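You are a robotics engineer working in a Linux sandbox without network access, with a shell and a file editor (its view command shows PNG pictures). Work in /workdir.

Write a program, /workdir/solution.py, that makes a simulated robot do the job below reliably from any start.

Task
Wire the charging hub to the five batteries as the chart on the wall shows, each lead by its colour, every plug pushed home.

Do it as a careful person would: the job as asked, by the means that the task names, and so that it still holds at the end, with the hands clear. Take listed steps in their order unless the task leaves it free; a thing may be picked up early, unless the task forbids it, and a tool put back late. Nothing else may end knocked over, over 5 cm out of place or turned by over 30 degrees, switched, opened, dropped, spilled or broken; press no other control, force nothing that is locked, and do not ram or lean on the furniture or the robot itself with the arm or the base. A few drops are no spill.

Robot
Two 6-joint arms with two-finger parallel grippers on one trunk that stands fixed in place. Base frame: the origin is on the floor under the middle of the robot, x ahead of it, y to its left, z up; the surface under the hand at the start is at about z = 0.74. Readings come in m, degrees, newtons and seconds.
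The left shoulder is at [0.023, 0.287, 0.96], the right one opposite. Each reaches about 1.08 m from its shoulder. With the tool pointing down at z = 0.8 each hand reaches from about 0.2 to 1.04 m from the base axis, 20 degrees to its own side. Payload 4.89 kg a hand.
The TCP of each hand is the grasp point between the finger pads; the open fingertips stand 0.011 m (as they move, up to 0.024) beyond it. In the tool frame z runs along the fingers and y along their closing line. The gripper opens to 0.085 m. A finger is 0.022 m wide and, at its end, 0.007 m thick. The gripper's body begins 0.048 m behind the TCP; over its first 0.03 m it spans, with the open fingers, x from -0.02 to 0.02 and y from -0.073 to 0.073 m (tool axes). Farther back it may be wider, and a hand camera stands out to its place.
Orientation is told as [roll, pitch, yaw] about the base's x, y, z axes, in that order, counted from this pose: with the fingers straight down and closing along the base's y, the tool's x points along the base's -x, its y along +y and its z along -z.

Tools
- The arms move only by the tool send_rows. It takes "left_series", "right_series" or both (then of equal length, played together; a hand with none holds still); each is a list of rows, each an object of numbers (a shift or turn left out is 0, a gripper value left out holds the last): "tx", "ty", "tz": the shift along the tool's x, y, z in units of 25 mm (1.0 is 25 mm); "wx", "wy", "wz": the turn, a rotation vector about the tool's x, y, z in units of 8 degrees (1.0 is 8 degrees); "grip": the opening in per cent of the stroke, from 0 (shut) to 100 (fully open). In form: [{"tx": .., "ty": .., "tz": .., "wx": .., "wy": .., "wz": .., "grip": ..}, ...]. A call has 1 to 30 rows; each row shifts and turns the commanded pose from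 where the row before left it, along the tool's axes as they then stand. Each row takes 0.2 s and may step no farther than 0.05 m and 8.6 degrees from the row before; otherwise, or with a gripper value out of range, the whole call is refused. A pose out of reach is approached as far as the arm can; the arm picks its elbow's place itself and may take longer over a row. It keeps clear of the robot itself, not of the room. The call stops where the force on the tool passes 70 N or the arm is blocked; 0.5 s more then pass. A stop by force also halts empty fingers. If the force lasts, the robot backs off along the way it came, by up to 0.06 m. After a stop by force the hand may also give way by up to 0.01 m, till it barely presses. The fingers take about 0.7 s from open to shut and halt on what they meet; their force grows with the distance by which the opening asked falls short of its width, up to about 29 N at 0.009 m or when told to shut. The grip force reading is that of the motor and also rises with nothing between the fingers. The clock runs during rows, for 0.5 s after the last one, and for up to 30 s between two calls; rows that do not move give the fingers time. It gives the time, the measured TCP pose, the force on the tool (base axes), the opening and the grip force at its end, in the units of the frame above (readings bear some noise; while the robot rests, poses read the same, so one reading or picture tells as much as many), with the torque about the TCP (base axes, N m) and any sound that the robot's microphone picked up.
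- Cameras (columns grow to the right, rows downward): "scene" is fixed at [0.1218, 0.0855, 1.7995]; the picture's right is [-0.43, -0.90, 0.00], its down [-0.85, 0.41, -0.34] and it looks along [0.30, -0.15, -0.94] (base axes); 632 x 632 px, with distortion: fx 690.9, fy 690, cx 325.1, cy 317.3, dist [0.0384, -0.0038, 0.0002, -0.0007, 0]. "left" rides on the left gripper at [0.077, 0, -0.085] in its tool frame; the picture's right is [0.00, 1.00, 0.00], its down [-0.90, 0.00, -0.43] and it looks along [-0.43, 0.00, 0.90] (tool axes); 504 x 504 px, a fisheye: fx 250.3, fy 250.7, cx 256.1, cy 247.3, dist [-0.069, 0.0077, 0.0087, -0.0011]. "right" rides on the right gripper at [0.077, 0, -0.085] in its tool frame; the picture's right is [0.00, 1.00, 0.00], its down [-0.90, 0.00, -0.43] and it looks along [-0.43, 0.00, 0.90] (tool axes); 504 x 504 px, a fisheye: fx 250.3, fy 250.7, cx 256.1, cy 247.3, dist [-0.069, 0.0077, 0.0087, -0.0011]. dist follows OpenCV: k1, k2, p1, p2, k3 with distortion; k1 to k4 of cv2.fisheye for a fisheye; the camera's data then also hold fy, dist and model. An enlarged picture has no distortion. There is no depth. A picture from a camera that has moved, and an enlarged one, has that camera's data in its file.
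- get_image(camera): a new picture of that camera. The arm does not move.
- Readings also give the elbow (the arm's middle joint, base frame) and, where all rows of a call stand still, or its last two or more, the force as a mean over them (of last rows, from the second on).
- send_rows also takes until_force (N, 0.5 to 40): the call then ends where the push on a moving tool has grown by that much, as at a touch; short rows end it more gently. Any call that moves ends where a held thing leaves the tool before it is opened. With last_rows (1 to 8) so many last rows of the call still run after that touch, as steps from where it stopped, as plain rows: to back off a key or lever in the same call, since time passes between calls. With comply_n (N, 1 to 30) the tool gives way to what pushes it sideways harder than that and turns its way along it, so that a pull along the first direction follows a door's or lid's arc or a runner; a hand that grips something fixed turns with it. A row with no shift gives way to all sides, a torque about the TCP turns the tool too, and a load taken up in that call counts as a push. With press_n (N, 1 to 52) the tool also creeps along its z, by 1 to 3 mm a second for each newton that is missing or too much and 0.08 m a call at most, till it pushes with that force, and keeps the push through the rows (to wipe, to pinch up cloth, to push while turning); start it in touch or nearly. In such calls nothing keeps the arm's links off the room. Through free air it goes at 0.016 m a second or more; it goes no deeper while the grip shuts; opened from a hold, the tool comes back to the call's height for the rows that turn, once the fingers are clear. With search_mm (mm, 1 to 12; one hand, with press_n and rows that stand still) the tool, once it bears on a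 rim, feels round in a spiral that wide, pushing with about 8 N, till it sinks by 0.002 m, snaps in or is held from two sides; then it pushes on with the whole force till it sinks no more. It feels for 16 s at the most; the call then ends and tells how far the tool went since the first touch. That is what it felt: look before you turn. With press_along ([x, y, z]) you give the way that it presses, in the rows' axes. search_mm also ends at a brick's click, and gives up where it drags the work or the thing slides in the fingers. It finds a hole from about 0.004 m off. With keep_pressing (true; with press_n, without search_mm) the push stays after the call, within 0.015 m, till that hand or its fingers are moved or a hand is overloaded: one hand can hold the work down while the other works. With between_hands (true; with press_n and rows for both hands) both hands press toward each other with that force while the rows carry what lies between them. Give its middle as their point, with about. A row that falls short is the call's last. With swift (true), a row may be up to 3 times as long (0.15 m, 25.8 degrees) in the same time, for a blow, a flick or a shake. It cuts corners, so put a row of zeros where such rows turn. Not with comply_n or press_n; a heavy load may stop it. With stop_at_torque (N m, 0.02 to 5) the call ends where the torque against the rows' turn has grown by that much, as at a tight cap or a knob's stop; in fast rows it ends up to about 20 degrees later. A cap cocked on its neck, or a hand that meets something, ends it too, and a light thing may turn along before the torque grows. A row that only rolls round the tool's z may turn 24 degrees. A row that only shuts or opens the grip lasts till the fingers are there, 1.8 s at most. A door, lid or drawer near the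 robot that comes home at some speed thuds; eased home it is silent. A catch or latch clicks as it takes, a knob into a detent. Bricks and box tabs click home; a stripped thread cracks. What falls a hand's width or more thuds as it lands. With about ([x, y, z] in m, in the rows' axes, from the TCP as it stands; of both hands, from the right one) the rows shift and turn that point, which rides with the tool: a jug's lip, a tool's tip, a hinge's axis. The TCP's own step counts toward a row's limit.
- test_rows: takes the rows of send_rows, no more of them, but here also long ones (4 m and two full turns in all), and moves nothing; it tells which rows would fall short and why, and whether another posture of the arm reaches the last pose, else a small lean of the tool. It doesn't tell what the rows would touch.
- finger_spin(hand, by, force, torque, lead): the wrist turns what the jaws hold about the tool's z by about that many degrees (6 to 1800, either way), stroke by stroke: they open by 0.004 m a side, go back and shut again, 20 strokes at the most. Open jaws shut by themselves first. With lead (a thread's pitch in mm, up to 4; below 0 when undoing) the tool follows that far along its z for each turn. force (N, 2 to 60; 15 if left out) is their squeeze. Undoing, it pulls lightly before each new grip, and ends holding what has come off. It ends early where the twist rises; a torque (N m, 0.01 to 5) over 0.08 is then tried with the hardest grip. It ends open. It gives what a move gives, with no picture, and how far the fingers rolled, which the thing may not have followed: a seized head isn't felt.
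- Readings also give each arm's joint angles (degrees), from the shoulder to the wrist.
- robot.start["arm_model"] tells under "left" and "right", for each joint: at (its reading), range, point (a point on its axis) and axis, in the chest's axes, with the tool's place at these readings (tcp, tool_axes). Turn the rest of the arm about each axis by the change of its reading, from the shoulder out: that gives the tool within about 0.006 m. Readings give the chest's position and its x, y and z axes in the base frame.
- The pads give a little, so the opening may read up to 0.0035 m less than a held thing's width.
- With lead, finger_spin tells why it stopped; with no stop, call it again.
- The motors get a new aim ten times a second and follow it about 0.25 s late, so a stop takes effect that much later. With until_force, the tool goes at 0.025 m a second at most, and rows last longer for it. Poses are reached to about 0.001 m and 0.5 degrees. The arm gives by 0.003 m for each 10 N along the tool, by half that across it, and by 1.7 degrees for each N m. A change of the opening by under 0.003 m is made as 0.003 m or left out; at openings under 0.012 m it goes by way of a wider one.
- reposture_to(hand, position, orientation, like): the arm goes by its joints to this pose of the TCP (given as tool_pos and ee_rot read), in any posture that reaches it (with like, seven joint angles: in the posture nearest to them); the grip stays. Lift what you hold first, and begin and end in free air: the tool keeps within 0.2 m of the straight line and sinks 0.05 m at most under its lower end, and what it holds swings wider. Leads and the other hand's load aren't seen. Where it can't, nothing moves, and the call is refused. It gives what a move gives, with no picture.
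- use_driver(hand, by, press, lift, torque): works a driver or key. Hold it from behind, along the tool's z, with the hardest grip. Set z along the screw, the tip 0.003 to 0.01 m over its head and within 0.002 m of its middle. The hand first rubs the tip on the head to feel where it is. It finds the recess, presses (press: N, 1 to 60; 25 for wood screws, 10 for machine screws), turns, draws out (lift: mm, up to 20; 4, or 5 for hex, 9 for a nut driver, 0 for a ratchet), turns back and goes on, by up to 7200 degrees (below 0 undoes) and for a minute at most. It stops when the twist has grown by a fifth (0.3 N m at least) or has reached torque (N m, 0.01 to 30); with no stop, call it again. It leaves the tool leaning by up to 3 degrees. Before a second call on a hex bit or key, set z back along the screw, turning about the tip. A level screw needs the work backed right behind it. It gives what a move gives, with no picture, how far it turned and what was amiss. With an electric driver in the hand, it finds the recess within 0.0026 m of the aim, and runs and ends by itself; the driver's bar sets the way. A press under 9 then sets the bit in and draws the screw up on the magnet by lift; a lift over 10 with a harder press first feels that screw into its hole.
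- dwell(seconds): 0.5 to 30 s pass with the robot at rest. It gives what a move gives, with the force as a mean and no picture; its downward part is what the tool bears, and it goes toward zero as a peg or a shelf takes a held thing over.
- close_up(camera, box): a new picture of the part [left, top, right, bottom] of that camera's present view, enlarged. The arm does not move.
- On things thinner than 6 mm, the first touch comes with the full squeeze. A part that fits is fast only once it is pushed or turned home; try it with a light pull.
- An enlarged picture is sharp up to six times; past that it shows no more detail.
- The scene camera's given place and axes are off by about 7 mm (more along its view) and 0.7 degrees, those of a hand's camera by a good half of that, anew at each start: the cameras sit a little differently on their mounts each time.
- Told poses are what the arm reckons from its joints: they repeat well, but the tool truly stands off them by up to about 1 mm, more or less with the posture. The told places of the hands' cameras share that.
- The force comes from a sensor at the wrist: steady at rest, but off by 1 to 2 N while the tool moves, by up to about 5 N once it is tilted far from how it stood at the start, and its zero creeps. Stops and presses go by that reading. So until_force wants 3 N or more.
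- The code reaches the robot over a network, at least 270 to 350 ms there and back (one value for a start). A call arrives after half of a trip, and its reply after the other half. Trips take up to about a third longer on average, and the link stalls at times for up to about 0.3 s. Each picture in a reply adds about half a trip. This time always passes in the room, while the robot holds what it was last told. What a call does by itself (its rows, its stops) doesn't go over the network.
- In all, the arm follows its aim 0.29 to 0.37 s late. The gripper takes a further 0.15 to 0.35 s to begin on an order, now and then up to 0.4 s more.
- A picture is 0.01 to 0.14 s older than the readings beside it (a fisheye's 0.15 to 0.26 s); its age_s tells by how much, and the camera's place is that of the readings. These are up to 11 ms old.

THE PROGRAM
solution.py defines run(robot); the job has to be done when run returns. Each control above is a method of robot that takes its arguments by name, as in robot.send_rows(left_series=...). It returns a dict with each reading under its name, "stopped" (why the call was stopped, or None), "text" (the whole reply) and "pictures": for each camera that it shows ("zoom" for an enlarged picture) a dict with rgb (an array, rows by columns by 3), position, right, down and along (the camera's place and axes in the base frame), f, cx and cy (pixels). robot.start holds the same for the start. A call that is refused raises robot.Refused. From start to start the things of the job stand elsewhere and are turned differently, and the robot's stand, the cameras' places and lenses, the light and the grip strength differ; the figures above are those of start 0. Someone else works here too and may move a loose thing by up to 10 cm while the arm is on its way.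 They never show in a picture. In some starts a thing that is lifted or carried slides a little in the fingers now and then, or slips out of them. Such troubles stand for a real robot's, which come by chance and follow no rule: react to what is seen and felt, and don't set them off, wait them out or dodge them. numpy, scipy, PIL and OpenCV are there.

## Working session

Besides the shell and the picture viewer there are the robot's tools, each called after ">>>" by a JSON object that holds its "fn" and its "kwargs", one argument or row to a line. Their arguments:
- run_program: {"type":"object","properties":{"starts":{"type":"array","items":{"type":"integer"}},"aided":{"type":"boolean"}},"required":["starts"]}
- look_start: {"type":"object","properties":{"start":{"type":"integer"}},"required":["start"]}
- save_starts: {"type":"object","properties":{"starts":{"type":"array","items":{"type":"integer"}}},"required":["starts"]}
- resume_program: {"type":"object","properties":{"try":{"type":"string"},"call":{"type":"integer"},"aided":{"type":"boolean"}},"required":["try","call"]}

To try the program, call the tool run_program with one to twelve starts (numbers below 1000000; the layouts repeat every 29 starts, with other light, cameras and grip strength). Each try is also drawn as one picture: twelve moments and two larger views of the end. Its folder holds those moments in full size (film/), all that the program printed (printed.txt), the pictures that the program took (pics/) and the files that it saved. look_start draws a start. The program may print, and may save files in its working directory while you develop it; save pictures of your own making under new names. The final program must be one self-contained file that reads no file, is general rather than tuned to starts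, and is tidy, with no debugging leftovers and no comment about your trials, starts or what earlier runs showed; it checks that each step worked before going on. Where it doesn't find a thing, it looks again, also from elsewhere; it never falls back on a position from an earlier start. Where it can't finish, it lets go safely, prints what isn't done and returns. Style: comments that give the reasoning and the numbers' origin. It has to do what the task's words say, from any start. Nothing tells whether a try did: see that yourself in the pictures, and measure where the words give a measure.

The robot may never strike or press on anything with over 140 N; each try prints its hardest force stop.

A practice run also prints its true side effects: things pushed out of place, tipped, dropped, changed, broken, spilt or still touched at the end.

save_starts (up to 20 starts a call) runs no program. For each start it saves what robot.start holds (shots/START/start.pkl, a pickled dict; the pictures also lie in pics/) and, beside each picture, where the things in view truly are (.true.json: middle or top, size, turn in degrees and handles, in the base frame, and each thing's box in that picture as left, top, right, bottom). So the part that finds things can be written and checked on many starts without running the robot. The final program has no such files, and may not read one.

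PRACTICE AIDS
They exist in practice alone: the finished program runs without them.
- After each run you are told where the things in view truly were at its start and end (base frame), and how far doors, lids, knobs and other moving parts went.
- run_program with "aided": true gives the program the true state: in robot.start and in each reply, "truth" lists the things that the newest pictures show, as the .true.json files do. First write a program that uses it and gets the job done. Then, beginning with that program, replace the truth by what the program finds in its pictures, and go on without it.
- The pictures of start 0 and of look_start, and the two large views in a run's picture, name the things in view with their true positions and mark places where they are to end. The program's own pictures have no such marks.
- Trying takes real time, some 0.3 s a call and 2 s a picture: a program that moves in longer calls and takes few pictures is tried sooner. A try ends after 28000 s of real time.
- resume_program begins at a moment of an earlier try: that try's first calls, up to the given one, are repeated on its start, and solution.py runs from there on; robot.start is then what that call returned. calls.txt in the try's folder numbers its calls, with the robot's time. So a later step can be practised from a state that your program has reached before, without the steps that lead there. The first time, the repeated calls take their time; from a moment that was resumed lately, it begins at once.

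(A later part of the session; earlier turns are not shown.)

View /workdir/runs/032_start12/film.png

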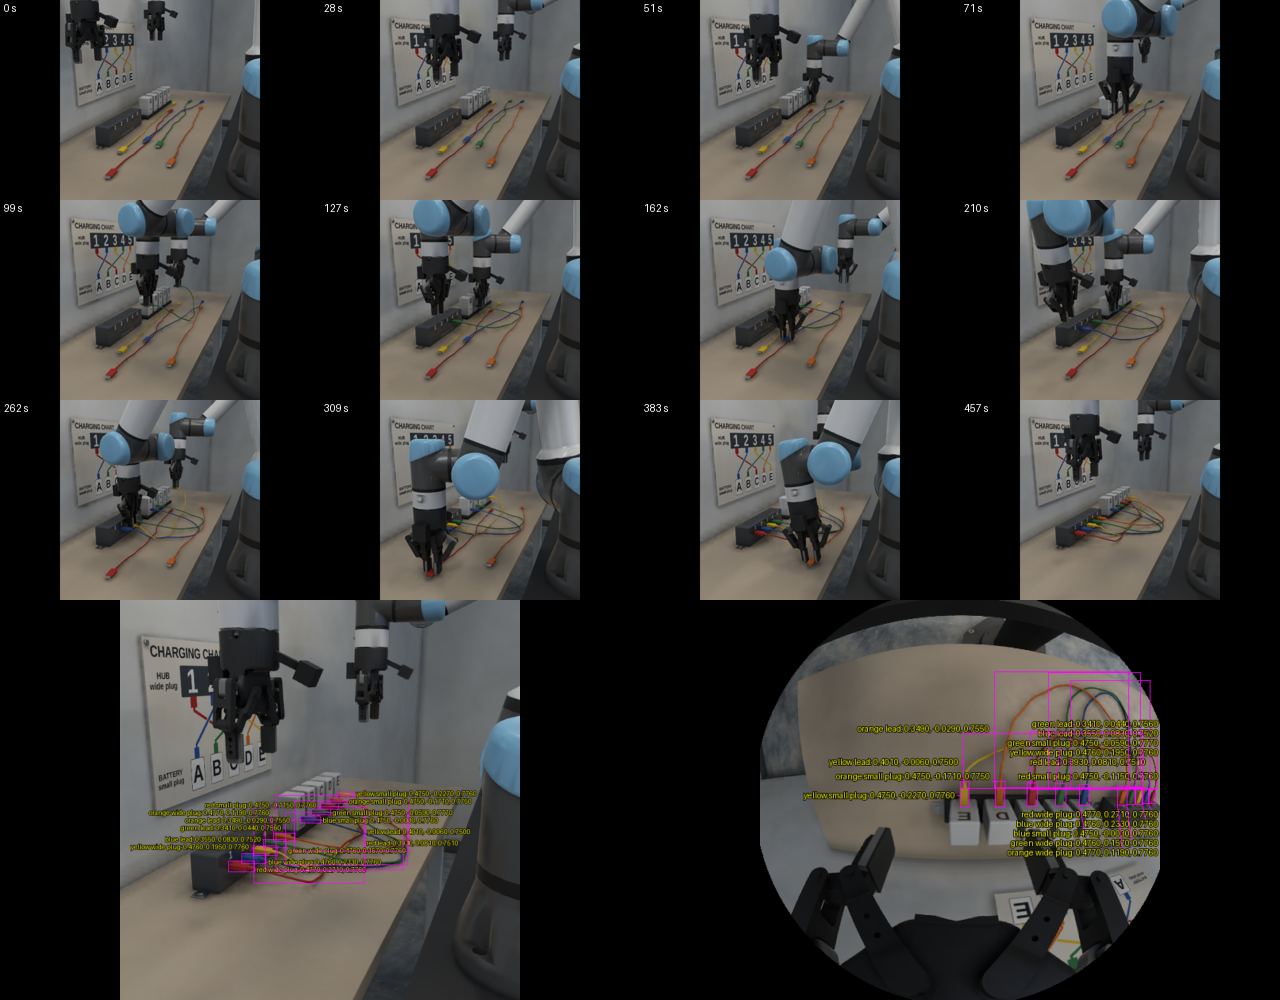

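>>> {"fn": "run_program", "kwargs": {
  "starts": [21,24,18,7,26,11,0,2,3,4,6,8],
  "aided": true
}}

```text
start 21: the program ran to its end; ended at 471 s after 278 calls; force stops 0; side effects: none; picture: runs/033_start21/film.png
truly, at the start (base frame, m): red lead middle [0.41, 0.008, 0.742]; red wide plug middle [0.398, 0.282, 0.744], turned 2.0 degrees; red small plug middle [0.422, -0.265, 0.744], turned -177.0 degrees; blue lead middle [0.247, -0.183, 0.742]; blue wide plug middle [0.207, 0.089, 0.744], turned 9.0 degrees; blue small plug middle [0.29, -0.453, 0.744], turned -171.0 degrees; yellow lead middle [0.378, -0.138, 0.742]; yellow wide plug middle [0.379, 0.136, 0.744], turned 4.0 degrees; yellow small plug middle [0.367, -0.411, 0.744], turned 177.0 degrees; green lead middle [0.313, -0.095, 0.742]; green wide plug middle [0.301, 0.18, 0.744], turned 3.0 degrees; green small plug middle [0.325, -0.368, 0.744], turned -178.0 degrees; orange lead middle [0.262, -0.083, 0.742]; orange wide plug middle [0.228, 0.188, 0.744], turned 5.0 degrees; orange small plug middle [0.34, -0.341, 0.745], turned -151.0 degrees
truly, at the end (base frame, m): red lead middle [0.333, -0.02, 0.753]; red wide plug middle [0.426, 0.171, 0.776], turned -90.0 degrees; red small plug middle [0.425, -0.215, 0.776], turned -90.0 degrees; blue lead middle [0.292, 0.014, 0.755]; blue wide plug middle [0.427, 0.133, 0.776], turned -90.0 degrees; blue small plug middle [0.425, -0.103, 0.776], turned -90.0 degrees; yellow lead middle [0.339, -0.116, 0.754]; yellow wide plug middle [0.426, 0.095, 0.776], turned -90.0 degrees; yellow small plug middle [0.425, -0.327, 0.776], turned -90.0 degrees; green lead middle [0.293, -0.069, 0.755]; green wide plug middle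 [0.426, 0.057, 0.777], turned -90.0 degrees; green small plug middle [0.425, -0.159, 0.776], turned -90.0 degrees; orange lead middle [0.299, -0.123, 0.754]; orange wide plug middle [0.426, 0.019, 0.776], turned -90.0 degrees; orange small plug middle [0.425, -0.271, 0.776], turned -90.0 degrees
home 10 steps 18 drags 1 tows 0 putdowns 1 asides 1 snaps 10 pops 0 failedmoves 0 real 1204

start 24: the program ran to its end; ended at 634 s after 344 calls; force stops 0; side effects: none; picture: runs/033_start24/film.png
truly, at the start (base frame, m): red lead middle [0.496, 0.036, 0.742]; red wide plug middle [0.496, 0.311, 0.744], turned -5.0 degrees; red small plug middle [0.501, -0.237, 0.744], turned -177.0 degrees; blue lead middle [0.338, -0.042, 0.742]; blue wide plug middle [0.316, 0.232, 0.744], turned 4.0 degrees; blue small plug middle [0.359, -0.314, 0.744], turned -176.0 degrees; yellow lead middle [0.459, -0.022, 0.743]; yellow wide plug middle [0.506, 0.247, 0.745], turned -16.0 degrees; yellow small plug middle [0.452, -0.29, 0.744], turned -166.0 degrees; green lead middle [0.449, -0.036, 0.742]; green wide plug middle [0.402, 0.234, 0.744], turned 10.0 degrees; green small plug middle [0.496, -0.305, 0.744], turned -170.0 degrees; orange lead middle [0.393, 0.142, 0.742]; orange wide plug middle [0.371, 0.415, 0.744], turned 5.0 degrees; orange small plug middle [0.416, -0.131, 0.744], turned -175.0 degrees
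truly, at the end (base frame, m): red lead middle [0.435, 0.019, 0.752]; red wide plug middle [0.527, 0.221, 0.776], turned -90.0 degrees; red small plug middle [0.525, -0.165, 0.776], turned -90.0 degrees; blue lead middle [0.393, 0.064, 0.755]; blue wide plug middle [0.527, 0.183, 0.776], turned -90.0 degrees; blue small plug middle [0.525, -0.053, 0.776], turned -90.0 degrees; yellow lead middle [0.438, -0.064, 0.753]; yellow wide plug middle [0.526, 0.145, 0.776], turned -90.0 degrees; yellow small plug middle [0.525, -0.277, 0.776], turned -90.0 degrees; green lead middle [0.419, -0.043, 0.753]; green wide plug middle [0.527, 0.107, 0.776], turned -90.0 degrees; green small plug middle [0.525, -0.109, 0.776], turned -90.0 degrees; orange lead middle [0.41, -0.053, 0.756]; orange wide plug middle [0.526, 0.069, 0.776], turned -90.0 degrees; orange small plug middle [0.525, -0.221, 0.776], turned -90.0 degrees
home 10 steps 18 drags 1 tows 0 putdowns 4 asides 4 snaps 10 pops 0 failedmoves 0 real 1504

start 18: the program ran to its end; ended at 548 s after 315 calls; force stops 0; side effects: none; picture: runs/033_start18/film.png
truly, at the start (base frame, m): red lead middle [0.355, 0.118, 0.743]; red wide plug middle [0.305, 0.388, 0.744], turned 11.0 degrees; red small plug middle [0.407, -0.149, 0.744], turned -176.0 degrees; blue lead middle [0.331, -0.027, 0.744]; blue wide plug middle [0.374, 0.241, 0.744], turned 1.0 degrees; blue small plug middle [0.254, -0.287, 0.744], turned 170.0 degrees; yellow lead middle [0.38, 0.005, 0.742]; yellow wide plug middle [0.393, 0.278, 0.744], turned -4.0 degrees; yellow small plug middle [0.37, -0.265, 0.744], turned -180.0 degrees; green lead middle [0.273, 0.056, 0.742]; green wide plug middle [0.218, 0.322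, 0.744], turned 1.0 degrees; green small plug middle [0.334, -0.207, 0.744], turned -179.0 degrees; orange lead middle [0.258, 0.044, 0.743]; orange wide plug middle [0.288, 0.315, 0.744], turned -4.0 degrees; orange small plug middle [0.245, -0.227, 0.744], turned 175.0 degrees
truly, at the end (base frame, m): red lead middle [0.325, 0.08, 0.753]; red wide plug middle [0.426, 0.271, 0.776], turned -90.0 degrees; red small plug middle [0.425, -0.115, 0.776], turned -90.0 degrees; blue lead middle [0.296, 0.104, 0.753]; blue wide plug middle [0.427, 0.233, 0.776], turned -90.0 degrees; blue small plug middle [0.425, -0.003, 0.776], turned -90.0 degrees; yellow lead middle [0.348, -0.013, 0.752]; yellow wide plug middle [0.426, 0.195, 0.776], turned -90.0 degrees; yellow small plug middle [0.425, -0.227, 0.776], turned -90.0 degrees; green lead middle [0.291, 0.043, 0.756]; green wide plug middle [0.426, 0.157, 0.777], turned -90.0 degrees; green small plug middle [0.425, -0.059, 0.776], turned -90.0 degrees; orange lead middle [0.299, -0.023, 0.756]; orange wide plug middle [0.426, 0.119, 0.776], turned -90.0 degrees; orange small plug middle [0.425, -0.171, 0.776], turned -90.0 degrees
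home 10 steps 16 drags 0 tows 0 putdowns 2 asides 2 snaps 10 pops 0 failedmoves 0 real 1288

start 7: the program ran to its end; ended at 734 s after 435 calls; force stops 0; side effects: none; picture: runs/033_start7/film.png
truly, at the start (base frame, m): red lead middle [0.42, 0.002, 0.742]; red wide plug middle [0.424, 0.277, 0.744], turned -1.0 degrees; red small plug middle [0.409, -0.27, 0.744], turned 174.0 degrees; blue lead middle [0.21, 0.007, 0.742]; blue wide plug middle [0.21, 0.281, 0.744], turned 0.0 degrees; blue small plug middle [0.211, -0.267, 0.744], turned -180.0 degrees; yellow lead middle [0.408, 0.108, 0.742]; yellow wide plug middle [0.411, 0.382, 0.744], turned 0.0 degrees; yellow small plug middle [0.408, -0.166, 0.744], turned 180.0 degrees; green lead middle [0.377, -0.072, 0.742]; green wide plug middle [0.387, 0.202, 0.744], turned -2.0 degrees; green small plug middle [0.367, -0.345, 0.744], turned 178.0 degrees; orange lead middle [0.321, 0.163, 0.742]; orange wide plug middle [0.325, 0.437, 0.744], turned -1.0 degrees; orange small plug middle [0.317, -0.111, 0.744], turned 179.0 degrees
truly, at the end (base frame, m): red lead middle [0.33, 0.066, 0.752]; red wide plug middle [0.426, 0.271, 0.776], turned -90.0 degrees; red small plug middle [0.425, -0.115, 0.776], turned -90.0 degrees; blue lead middle [0.293, 0.115, 0.755]; blue wide plug middle [0.427, 0.233, 0.776], turned -90.0 degrees; blue small plug middle [0.425, -0.003, 0.776], turned -90.0 degrees; yellow lead middle [0.342, -0.015, 0.751]; yellow wide plug middle [0.427, 0.195, 0.776], turned -90.0 degrees; yellow small plug middle [0.425, -0.227, 0.776], turned -90.0 degrees; green lead middle [0.297, 0.04, 0.753]; green wide plug middle [0.426, 0.157, 0.776],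 turned -90.0 degrees; green small plug middle [0.425, -0.059, 0.776], turned -90.0 degrees; orange lead middle [0.307, 0.0, 0.756]; orange wide plug middle [0.426, 0.119, 0.776], turned -90.0 degrees; orange small plug middle [0.425, -0.171, 0.776], turned -90.0 degrees
home 10 steps 35 drags 2 tows 0 putdowns 5 asides 5 snaps 10 pops 0 failedmoves 0 real 1882

start 26: the program ran to its end; ended at 1062 s after 637 calls; force stops 0; side effects: none; picture: runs/033_start26/film.png
truly, at the start (base frame, m): red lead middle [0.476, -0.176, 0.742]; red wide plug middle [0.476, 0.099, 0.744], turned 0.0 degrees; red small plug middle [0.476, -0.449, 0.744], turned -180.0 degrees; blue lead middle [0.273, -0.159, 0.742]; blue wide plug middle [0.255, 0.115, 0.744], turned 4.0 degrees; blue small plug middle [0.291, -0.431, 0.744], turned -176.0 degrees; yellow lead middle [0.405, -0.058, 0.742]; yellow wide plug middle [0.396, 0.216, 0.744], turned 2.0 degrees; yellow small plug middle [0.413, -0.331, 0.744], turned -178.0 degrees; green lead middle [0.367, -0.125, 0.742]; green wide plug middle [0.358, 0.149, 0.744], turned 2.0 degrees; green small plug middle [0.375, -0.398, 0.744], turned -178.0 degrees; orange lead middle [0.292, 0.011, 0.742]; orange wide plug middle [0.289, 0.285, 0.744], turned 1.0 degrees; orange small plug middle [0.296, -0.262, 0.744], turned -179.0 degrees
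truly, at the end (base frame, m): red lead middle [0.383, -0.085, 0.754]; red wide plug middle [0.476, 0.121, 0.776], turned -90.0 degrees; red small plug middle [0.475, -0.265, 0.776], turned -90.0 degrees; blue lead middle [0.343, -0.035, 0.755]; blue wide plug middle [0.477, 0.083, 0.776], turned -90.0 degrees; blue small plug middle [0.475, -0.153, 0.776], turned -90.0 degrees; yellow lead middle [0.385, -0.168, 0.754]; yellow wide plug middle [0.476, 0.044, 0.776], turned -87.0 degrees; yellow small plug middle [0.475, -0.377, 0.776], turned -90.0 degrees; green lead middle [0.371, -0.137, 0.753]; green wide plug middle [0.477, 0.007, 0.776], turned -90.0 degrees; green small plug middle [0.475, -0.209, 0.776], turned -90.0 degrees; orange lead middle [0.394, -0.221, 0.758]; orange wide plug middle [0.476, -0.032, 0.776], turned -87.0 degrees; orange small plug middle [0.475, -0.321, 0.776], turned -90.0 degrees
home 10 steps 36 drags 2 tows 1 putdowns 3 asides 3 snaps 12 pops 2 failedmoves 0 real 2562
   [call 266 t 457.2] STOPPED stopped in row 1 (right hand): the held thing left the tool; the commanded pose is now the measured one
   [call 268 t 461.1] STOPPED stopped in row 1 (right hand): the held thing left the tool; the commanded pose is now the measured one
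   [call 280 t 478.4] STOPPED stopped in row 1 (right hand): the held thing left the tool; the commanded pose is now the measured one
   [call 291 t 495.4] STOPPED stopped in row 1 (right hand): the held thing left the tool; the commanded pose is now the measured one
   [call 303 t 513.3] STOPPED stopped in row 1 (right hand): the held thing left the tool; the commanded pose is now the measured one
   [call 314 t 530.0] STOPPED stopped in row 1 (right hand): the held thing left the tool; the commanded pose is now the measured one
   [call 326 t 547.7] STOPPED stopped in row 1 (right hand): the held thing left the tool; the commanded pose is now the measured one
   [call 337 t 565.5] STOPPED stopped in row 1 (right hand): the held thing left the tool; the commanded pose is now the measured one
   [call 349 t 583.7] STOPPED stopped in row 1 (right hand): the held thing left the tool; the commanded pose is now the measured one
   [call 383 t 636.2] STOPPED stopped in row 1 (right hand): the held thing left the tool; the commanded pose is now the measured one
   [call 395 t 654.2] STOPPED stopped in row 1 (right hand): the held thing left the tool; the commanded pose is now the measured one
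   [call 406 t 671.0] STOPPED stopped in row 1 (right hand): the held thing left the tool; the commanded pose is now the measured one
   [call 464 t 756.2] STOPPED stopped in row 1 (right hand): the held thing left the tool; the commanded pose is now the measured one
   [call 473 t 770.3] STOPPED stopped in row 1 (right hand): the held thing left the tool; the commanded pose is now the measured one

start 11: the program ran to its end; ended at 530 s after 324 calls; force stops 0; side effects: none; picture: runs/033_start11/film.png
truly, at the start (base frame, m): red lead middle [0.431, -0.148, 0.742]; red wide plug middle [0.431, 0.126, 0.744], turned 0.0 degrees; red small plug middle [0.433, -0.422, 0.744], turned -180.0 degrees; blue lead middle [0.319, -0.063, 0.742]; blue wide plug middle [0.326, 0.212, 0.744], turned -2.0 degrees; blue small plug middle [0.312, -0.336, 0.744], turned 178.0 degrees; yellow lead middle [0.356, -0.13, 0.742]; yellow wide plug middle [0.351, 0.144, 0.744], turned 2.0 degrees; yellow small plug middle [0.35, -0.404, 0.744], turned 176.0 degrees; green lead middle [0.38, -0.196, 0.742]; green wide plug middle [0.395, 0.079, 0.744], turned -3.0 degrees; green small plug middle [0.365, -0.469, 0.744], turned 177.0 degrees; orange lead middle [0.236, -0.073, 0.742]; orange wide plug middle [0.214, 0.2, 0.744], turned 5.0 degrees; orange small plug middle [0.259, -0.346, 0.744], turned -175.0 degrees
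truly, at the end (base frame, m): red lead middle [0.328, -0.079, 0.75]; red wide plug middle [0.426, 0.121, 0.776], turned -90.0 degrees; red small plug middle [0.425, -0.265, 0.776], turned -90.0 degrees; blue lead middle [0.314, -0.084, 0.757]; blue wide plug middle [0.427, 0.083, 0.776], turned -90.0 degrees; blue small plug middle [0.425, -0.153, 0.776], turned -90.0 degrees; yellow lead middle [0.341, -0.159, 0.754]; yellow wide plug middle [0.427, 0.045, 0.776], turned -90.0 degrees; yellow small plug middle [0.425, -0.377, 0.775], turned -90.0 degrees; green lead middle [0.291, -0.095, 0.756]; green wide plug middle [0.426, 0.007, 0.776], turned -90.0 degrees; green small plug middle [0.425, -0.209, 0.775], turned -91.0 degrees; orange lead middle [0.3, -0.175, 0.755]; orange wide plug middle [0.427, -0.031, 0.776], turned -90.0 degrees; orange small plug middle [0.425, -0.321, 0.776], turned -90.0 degrees
home 10 steps 23 drags 2 tows 0 putdowns 2 asides 2 snaps 10 pops 0 failedmoves 0 real 1314
   [call 238 t 384.3] STOPPED stopped in row 4 (right hand): the held thing left the tool; the commanded pose is now the measured one

start 0: the program ran to its end; ended at 406 s after 246 calls; force stops 0; side effects: none; picture: runs/033_start0/film.png
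truly, at the start (base frame, m): red lead middle [0.41, 0.037, 0.742]; red wide plug middle [0.384, 0.31, 0.744], turned 6.0 degrees; red small plug middle [0.437, -0.235, 0.744], turned -174.0 degrees; blue lead middle [0.302, -0.145, 0.742]; blue wide plug middle [0.299, 0.129, 0.744], turned 0.0 degrees; blue small plug middle [0.302, -0.417, 0.744], turned -180.0 degrees; yellow lead middle [0.429, -0.079, 0.743]; yellow wide plug middle [0.415, 0.191, 0.744], turned 8.0 degrees; yellow small plug middle [0.426, -0.35, 0.744], turned -179.0 degrees; green lead middle [0.373, -0.151, 0.742]; green wide plug middle [0.346, 0.122, 0.744], turned 6.0 degrees; green small plug middle [0.401, -0.422, 0.744], turned -174.0 degrees; orange lead middle [0.312, 0.085, 0.743]; orange wide plug middle [0.326, 0.359, 0.744], turned -3.0 degrees; orange small plug middle [0.266, -0.181, 0.745], turned 157.0 degrees
truly, at the end (base frame, m): red lead middle [0.38, -0.021, 0.751]; red wide plug middle [0.476, 0.171, 0.776], turned -90.0 degrees; red small plug middle [0.475, -0.215, 0.776], turned -90.0 degrees; blue lead middle [0.343, 0.013, 0.756]; blue wide plug middle [0.477, 0.133, 0.776], turned -90.0 degrees; blue small plug middle [0.475, -0.103, 0.776], turned -90.0 degrees; yellow lead middle [0.39, -0.116, 0.754]; yellow wide plug middle [0.477, 0.095, 0.776], turned -90.0 degrees; yellow small plug middle [0.475, -0.327, 0.776], turned -90.0 degrees; green lead middle [0.348, -0.08, 0.755]; green wide plug middle [0.477, 0.057, 0.776], turned -90.0 degrees; green small plug middle [0.475, -0.159, 0.776], turned -90.0 degrees; orange lead middle [0.35, -0.123, 0.754]; orange wide plug middle [0.477, 0.019, 0.776], turned -90.0 degrees; orange small plug middle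 [0.475, -0.271, 0.776], turned -90.0 degrees
home 10 steps 10 drags 0 tows 0 putdowns 0 asides 0 snaps 10 pops 0 failedmoves 0 real 1035

start 2: the program ran to its end; ended at 506 s after 301 calls; force stops 0; side effects: none; picture: runs/033_start2/film.png
truly, at the start (base frame, m): red lead middle [0.464, 0.058, 0.742]; red wide plug middle [0.485, 0.331, 0.744], turned -4.0 degrees; red small plug middle [0.444, -0.215, 0.744], turned 176.0 degrees; blue lead middle [0.276, -0.046, 0.742]; blue wide plug middle [0.261, 0.228, 0.744], turned 3.0 degrees; blue small plug middle [0.291, -0.319, 0.744], turned -177.0 degrees; yellow lead middle [0.429, -0.034, 0.742]; yellow wide plug middle [0.433, 0.241, 0.744], turned -1.0 degrees; yellow small plug middle [0.429, -0.307, 0.744], turned 178.0 degrees; green lead middle [0.39, -0.104, 0.742]; green wide plug middle [0.38, 0.17, 0.744], turned -5.0 degrees; green small plug middle [0.425, -0.374, 0.744], turned -166.0 degrees; orange lead middle [0.34, 0.07, 0.742]; orange wide plug middle [0.355, 0.344, 0.744], turned -3.0 degrees; orange small plug middle [0.325, -0.203, 0.744], turned 177.0 degrees
truly, at the end (base frame, m): red lead middle [0.381, 0.037, 0.75]; red wide plug middle [0.477, 0.221, 0.776], turned -90.0 degrees; red small plug middle [0.475, -0.165, 0.776], turned -90.0 degrees; blue lead middle [0.342, 0.065, 0.756]; blue wide plug middle [0.477, 0.183, 0.776], turned -90.0 degrees; blue small plug middle [0.475, -0.053, 0.776], turned -90.0 degrees; yellow lead middle [0.39, -0.066, 0.754]; yellow wide plug middle [0.477, 0.145, 0.776], turned -90.0 degrees; yellow small plug middle [0.475, -0.277, 0.776], turned -90.0 degrees; green lead middle [0.342, -0.002, 0.754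]; green wide plug middle [0.477, 0.107, 0.776], turned -90.0 degrees; green small plug middle [0.475, -0.109, 0.776], turned -90.0 degrees; orange lead middle [0.349, -0.079, 0.754]; orange wide plug middle [0.477, 0.069, 0.776], turned -90.0 degrees; orange small plug middle [0.475, -0.221, 0.776], turned -90.0 degrees
home 10 steps 16 drags 0 tows 0 putdowns 1 asides 1 snaps 10 pops 0 failedmoves 0 real 1175

start 3: the program ran to its end; ended at 503 s after 315 calls; force stops 0; side effects: none; picture: runs/033_start3/film.png
truly, at the start (base frame, m): red lead middle [0.354, 0.098, 0.743]; red wide plug middle [0.269, 0.359, 0.744], turned 19.0 degrees; red small plug middle [0.429, -0.165, 0.745], turned -169.0 degrees; blue lead middle [0.238, -0.135, 0.742]; blue wide plug middle [0.24, 0.14, 0.744], turned 0.0 degrees; blue small plug middle [0.237, -0.408, 0.744], turned 180.0 degrees; yellow lead middle [0.412, 0.014, 0.742]; yellow wide plug middle [0.424, 0.286, 0.744], turned -2.0 degrees; yellow small plug middle [0.392, -0.254, 0.744], turned -173.0 degrees; green lead middle [0.346, -0.063, 0.742]; green wide plug middle [0.307, 0.208, 0.744], turned 8.0 degrees; green small plug middle [0.384, -0.334, 0.744], turned -172.0 degrees; orange lead middle [0.262, 0.016, 0.743]; orange wide plug middle [0.334, 0.27, 0.746], turned -42.0 degrees; orange small plug middle [0.245, -0.255, 0.744], turned 174.0 degrees
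truly, at the end (base frame, m): red lead middle [0.325, -0.022, 0.754]; red wide plug middle [0.427, 0.171, 0.776], turned -90.0 degrees; red small plug middle [0.425, -0.215, 0.776], turned -90.0 degrees; blue lead middle [0.292, 0.016, 0.755]; blue wide plug middle [0.427, 0.133, 0.776], turned -90.0 degrees; blue small plug middle [0.425, -0.103, 0.776], turned -90.0 degrees; yellow lead middle [0.345, -0.114, 0.752]; yellow wide plug middle [0.426, 0.095, 0.776], turned -90.0 degrees; yellow small plug middle [0.425, -0.327, 0.775], turned -90.0 degrees; green lead middle [0.293, -0.061, 0.755]; green wide plug middle [0.426, 0.057, 0.776], turned -90.0 degrees; green small plug middle [0.425, -0.159, 0.776], turned -90.0 degrees; orange lead middle [0.299, -0.125, 0.754]; orange wide plug middle [0.426, 0.019, 0.776], turned -90.0 degrees; orange small plug middle [0.425, -0.271, 0.776], turned -90.0 degrees
home 10 steps 18 drags 0 tows 0 putdowns 3 asides 3 snaps 10 pops 0 failedmoves 0 real 1339
   [call 254 t 407.4] STOPPED stopped in row 1 (right hand): the held thing left the tool; the commanded pose is now the measured one

start 4: the program ran to its end; ended at 534 s after 318 calls; force stops 0; side effects: none; picture: runs/033_start4/film.png
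truly, at the start (base frame, m): red lead middle [0.563, 0.051, 0.742]; red wide plug middle [0.577, 0.325, 0.744], turned -5.0 degrees; red small plug middle [0.542, -0.221, 0.744], turned 177.0 degrees; blue lead middle [0.5, -0.195, 0.742]; blue wide plug middle [0.537, 0.077, 0.745], turned -7.0 degrees; blue small plug middle [0.454, -0.464, 0.744], turned 170.0 degrees; yellow lead middle [0.521, -0.053, 0.743]; yellow wide plug middle [0.505, 0.219, 0.744], turned 1.0 degrees; yellow small plug middle [0.536, -0.325, 0.744], turned -179.0 degrees; green lead middle [0.511, -0.06, 0.744]; green wide plug middle [0.53, 0.212, 0.744], turned -6.0 degrees; green small plug middle [0.481, -0.329, 0.747], turned -180.0 degrees; orange lead middle [0.425, -0.002, 0.742]; orange wide plug middle [0.428, 0.272, 0.744], turned -1.0 degrees; orange small plug middle [0.423, -0.276, 0.744], turned 179.0 degrees
truly, at the end (base frame, m): red lead middle [0.476, -0.018, 0.751]; red wide plug middle [0.576, 0.171, 0.775], turned -90.0 degrees; red small plug middle [0.575, -0.215, 0.776], turned -90.0 degrees; blue lead middle [0.462, -0.014, 0.755]; blue wide plug middle [0.577, 0.133, 0.776], turned -90.0 degrees; blue small plug middle [0.575, -0.103, 0.776], turned -90.0 degrees; yellow lead middle [0.486, -0.113, 0.756]; yellow wide plug middle [0.577, 0.095, 0.776], turned -90.0 degrees; yellow small plug middle [0.575, -0.327, 0.776], turned -90.0 degrees; green lead middle [0.464, -0.056, 0.754]; green wide plug middle [0.576, 0.057, 0.776], turned -90.0 degrees; green small plug middle [0.575, -0.159, 0.776], turned -90.0 degrees; orange lead middle [0.453, -0.105, 0.756]; orange wide plug middle [0.576, 0.019, 0.776], turned -90.0 degrees; orange small plug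 middle [0.575, -0.271, 0.776], turned -90.0 degrees
home 10 steps 19 drags 1 tows 0 putdowns 1 asides 1 snaps 10 pops 0 failedmoves 0 real 1356
   [call 116 t 184.7] STOPPED stopped in row 6 (right hand): the held thing left the tool; the commanded pose is now the measured one

start 6: the program ran to its end; ended at 389 s after 241 calls; force stops 0; side effects: none; picture: runs/033_start6/film.png
truly, at the start (base frame, m): red lead middle [0.499, -0.106, 0.742]; red wide plug middle [0.499, 0.168, 0.744], turned 0.0 degrees; red small plug middle [0.498, -0.38, 0.744], turned 180.0 degrees; blue lead middle [0.314, -0.269, 0.742]; blue wide plug middle [0.341, 0.001, 0.744], turned -13.0 degrees; blue small plug middle [0.323, -0.542, 0.744], turned -178.0 degrees; yellow lead middle [0.445, -0.149, 0.742]; yellow wide plug middle [0.459, 0.125, 0.744], turned -3.0 degrees; yellow small plug middle [0.431, -0.422, 0.744], turned 177.0 degrees; green lead middle [0.337, -0.179, 0.744]; green wide plug middle [0.313, 0.085, 0.744], turned -15.0 degrees; green small plug middle [0.348, -0.446, 0.744], turned -177.0 degrees; orange lead middle [0.364, -0.072, 0.742]; orange wide plug middle [0.375, 0.202, 0.744], turned -2.0 degrees; orange small plug middle [0.353, -0.345, 0.744], turned 178.0 degrees
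truly, at the end (base frame, m): red lead middle [0.426, -0.123, 0.752]; red wide plug middle [0.526, 0.071, 0.776], turned -90.0 degrees; red small plug middle [0.525, -0.315, 0.776], turned -90.0 degrees; blue lead middle [0.392, -0.083, 0.756]; blue wide plug middle [0.526, 0.033, 0.776], turned -90.0 degrees; blue small plug middle [0.525, -0.203, 0.776], turned -90.0 degrees; yellow lead middle [0.44, -0.215, 0.755]; yellow wide plug middle [0.526, -0.005, 0.777], turned -90.0 degrees; yellow small plug middle [0.525, -0.427, 0.776], turned -90.0 degrees; green lead middle [0.391, -0.156, 0.755]; green wide plug middle [0.526, -0.043, 0.776], turned -90.0 degrees; green small plug middle [0.525, -0.259, 0.776], turned -90.0 degrees; orange lead middle [0.399, -0.224, 0.754]; orange wide plug middle [0.527, -0.081, 0.776], turned -90.0 degrees; orange small plug middle [0.525, -0.371, 0.776], turned -90.0 degrees
home 10 steps 10 drags 0 tows 0 putdowns 0 asides 0 snaps 10 pops 0 failedmoves 0 real 1016

start 8: the program ran to its end; ended at 784 s after 469 calls; force stops 1, the hardest at 70 N; side effects: none; picture: runs/033_start8/film.png
truly, at the start (base frame, m): red lead middle [0.401, 0.193, 0.742]; red wide plug middle [0.402, 0.467, 0.744], turned 0.0 degrees; red small plug middle [0.401, -0.08, 0.744], turned 180.0 degrees; blue lead middle [0.208, 0.01, 0.742]; blue wide plug middle [0.208, 0.285, 0.744], turned 0.0 degrees; blue small plug middle [0.208, -0.263, 0.744], turned -180.0 degrees; yellow lead middle [0.423, 0.027, 0.742]; yellow wide plug middle [0.417, 0.302, 0.744], turned 1.0 degrees; yellow small plug middle [0.429, -0.246, 0.744], turned -179.0 degrees; green lead middle [0.339, 0.058, 0.742]; green wide plug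 middle [0.358, 0.332, 0.744], turned -4.0 degrees; green small plug middle [0.319, -0.214, 0.744], turned 176.0 degrees; orange lead middle [0.321, 0.131, 0.742]; orange wide plug middle [0.327, 0.406, 0.744], turned -1.0 degrees; orange small plug middle [0.314, -0.142, 0.744], turned 179.0 degrees
truly, at the end (base frame, m): red lead middle [0.335, 0.068, 0.757]; red wide plug middle [0.426, 0.271, 0.776], turned -90.0 degrees; red small plug middle [0.425, -0.115, 0.776], turned 90.0 degrees; blue lead middle [0.302, 0.085, 0.756]; blue wide plug middle [0.426, 0.233, 0.776], turned -90.0 degrees; blue small plug middle [0.425, -0.003, 0.776], turned -90.0 degrees; yellow lead middle [0.339, -0.015, 0.755]; yellow wide plug middle [0.426, 0.195, 0.776], turned -89.0 degrees; yellow small plug middle [0.425, -0.226, 0.776], turned -92.0 degrees; green lead middle [0.292, 0.041, 0.755]; green wide plug middle [0.426, 0.157, 0.776], turned -90.0 degrees; green small plug middle [0.425, -0.059, 0.776], turned -89.0 degrees; orange lead middle [0.299, -0.025, 0.752]; orange wide plug middle [0.426, 0.119, 0.776], turned -90.0 degrees; orange small plug middle [0.425, -0.171, 0.776], turned -90.0 degrees
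home 10 steps 35 drags 0 tows 4 putdowns 2 asides 2 snaps 12 pops 2 failedmoves 0 real 2200
   [call 245 t 403.5] STOPPED stopped in row 1 (right hand): the force on the tool passed its limit at 70 N (the readings are from after the stop); the commanded pose is
```

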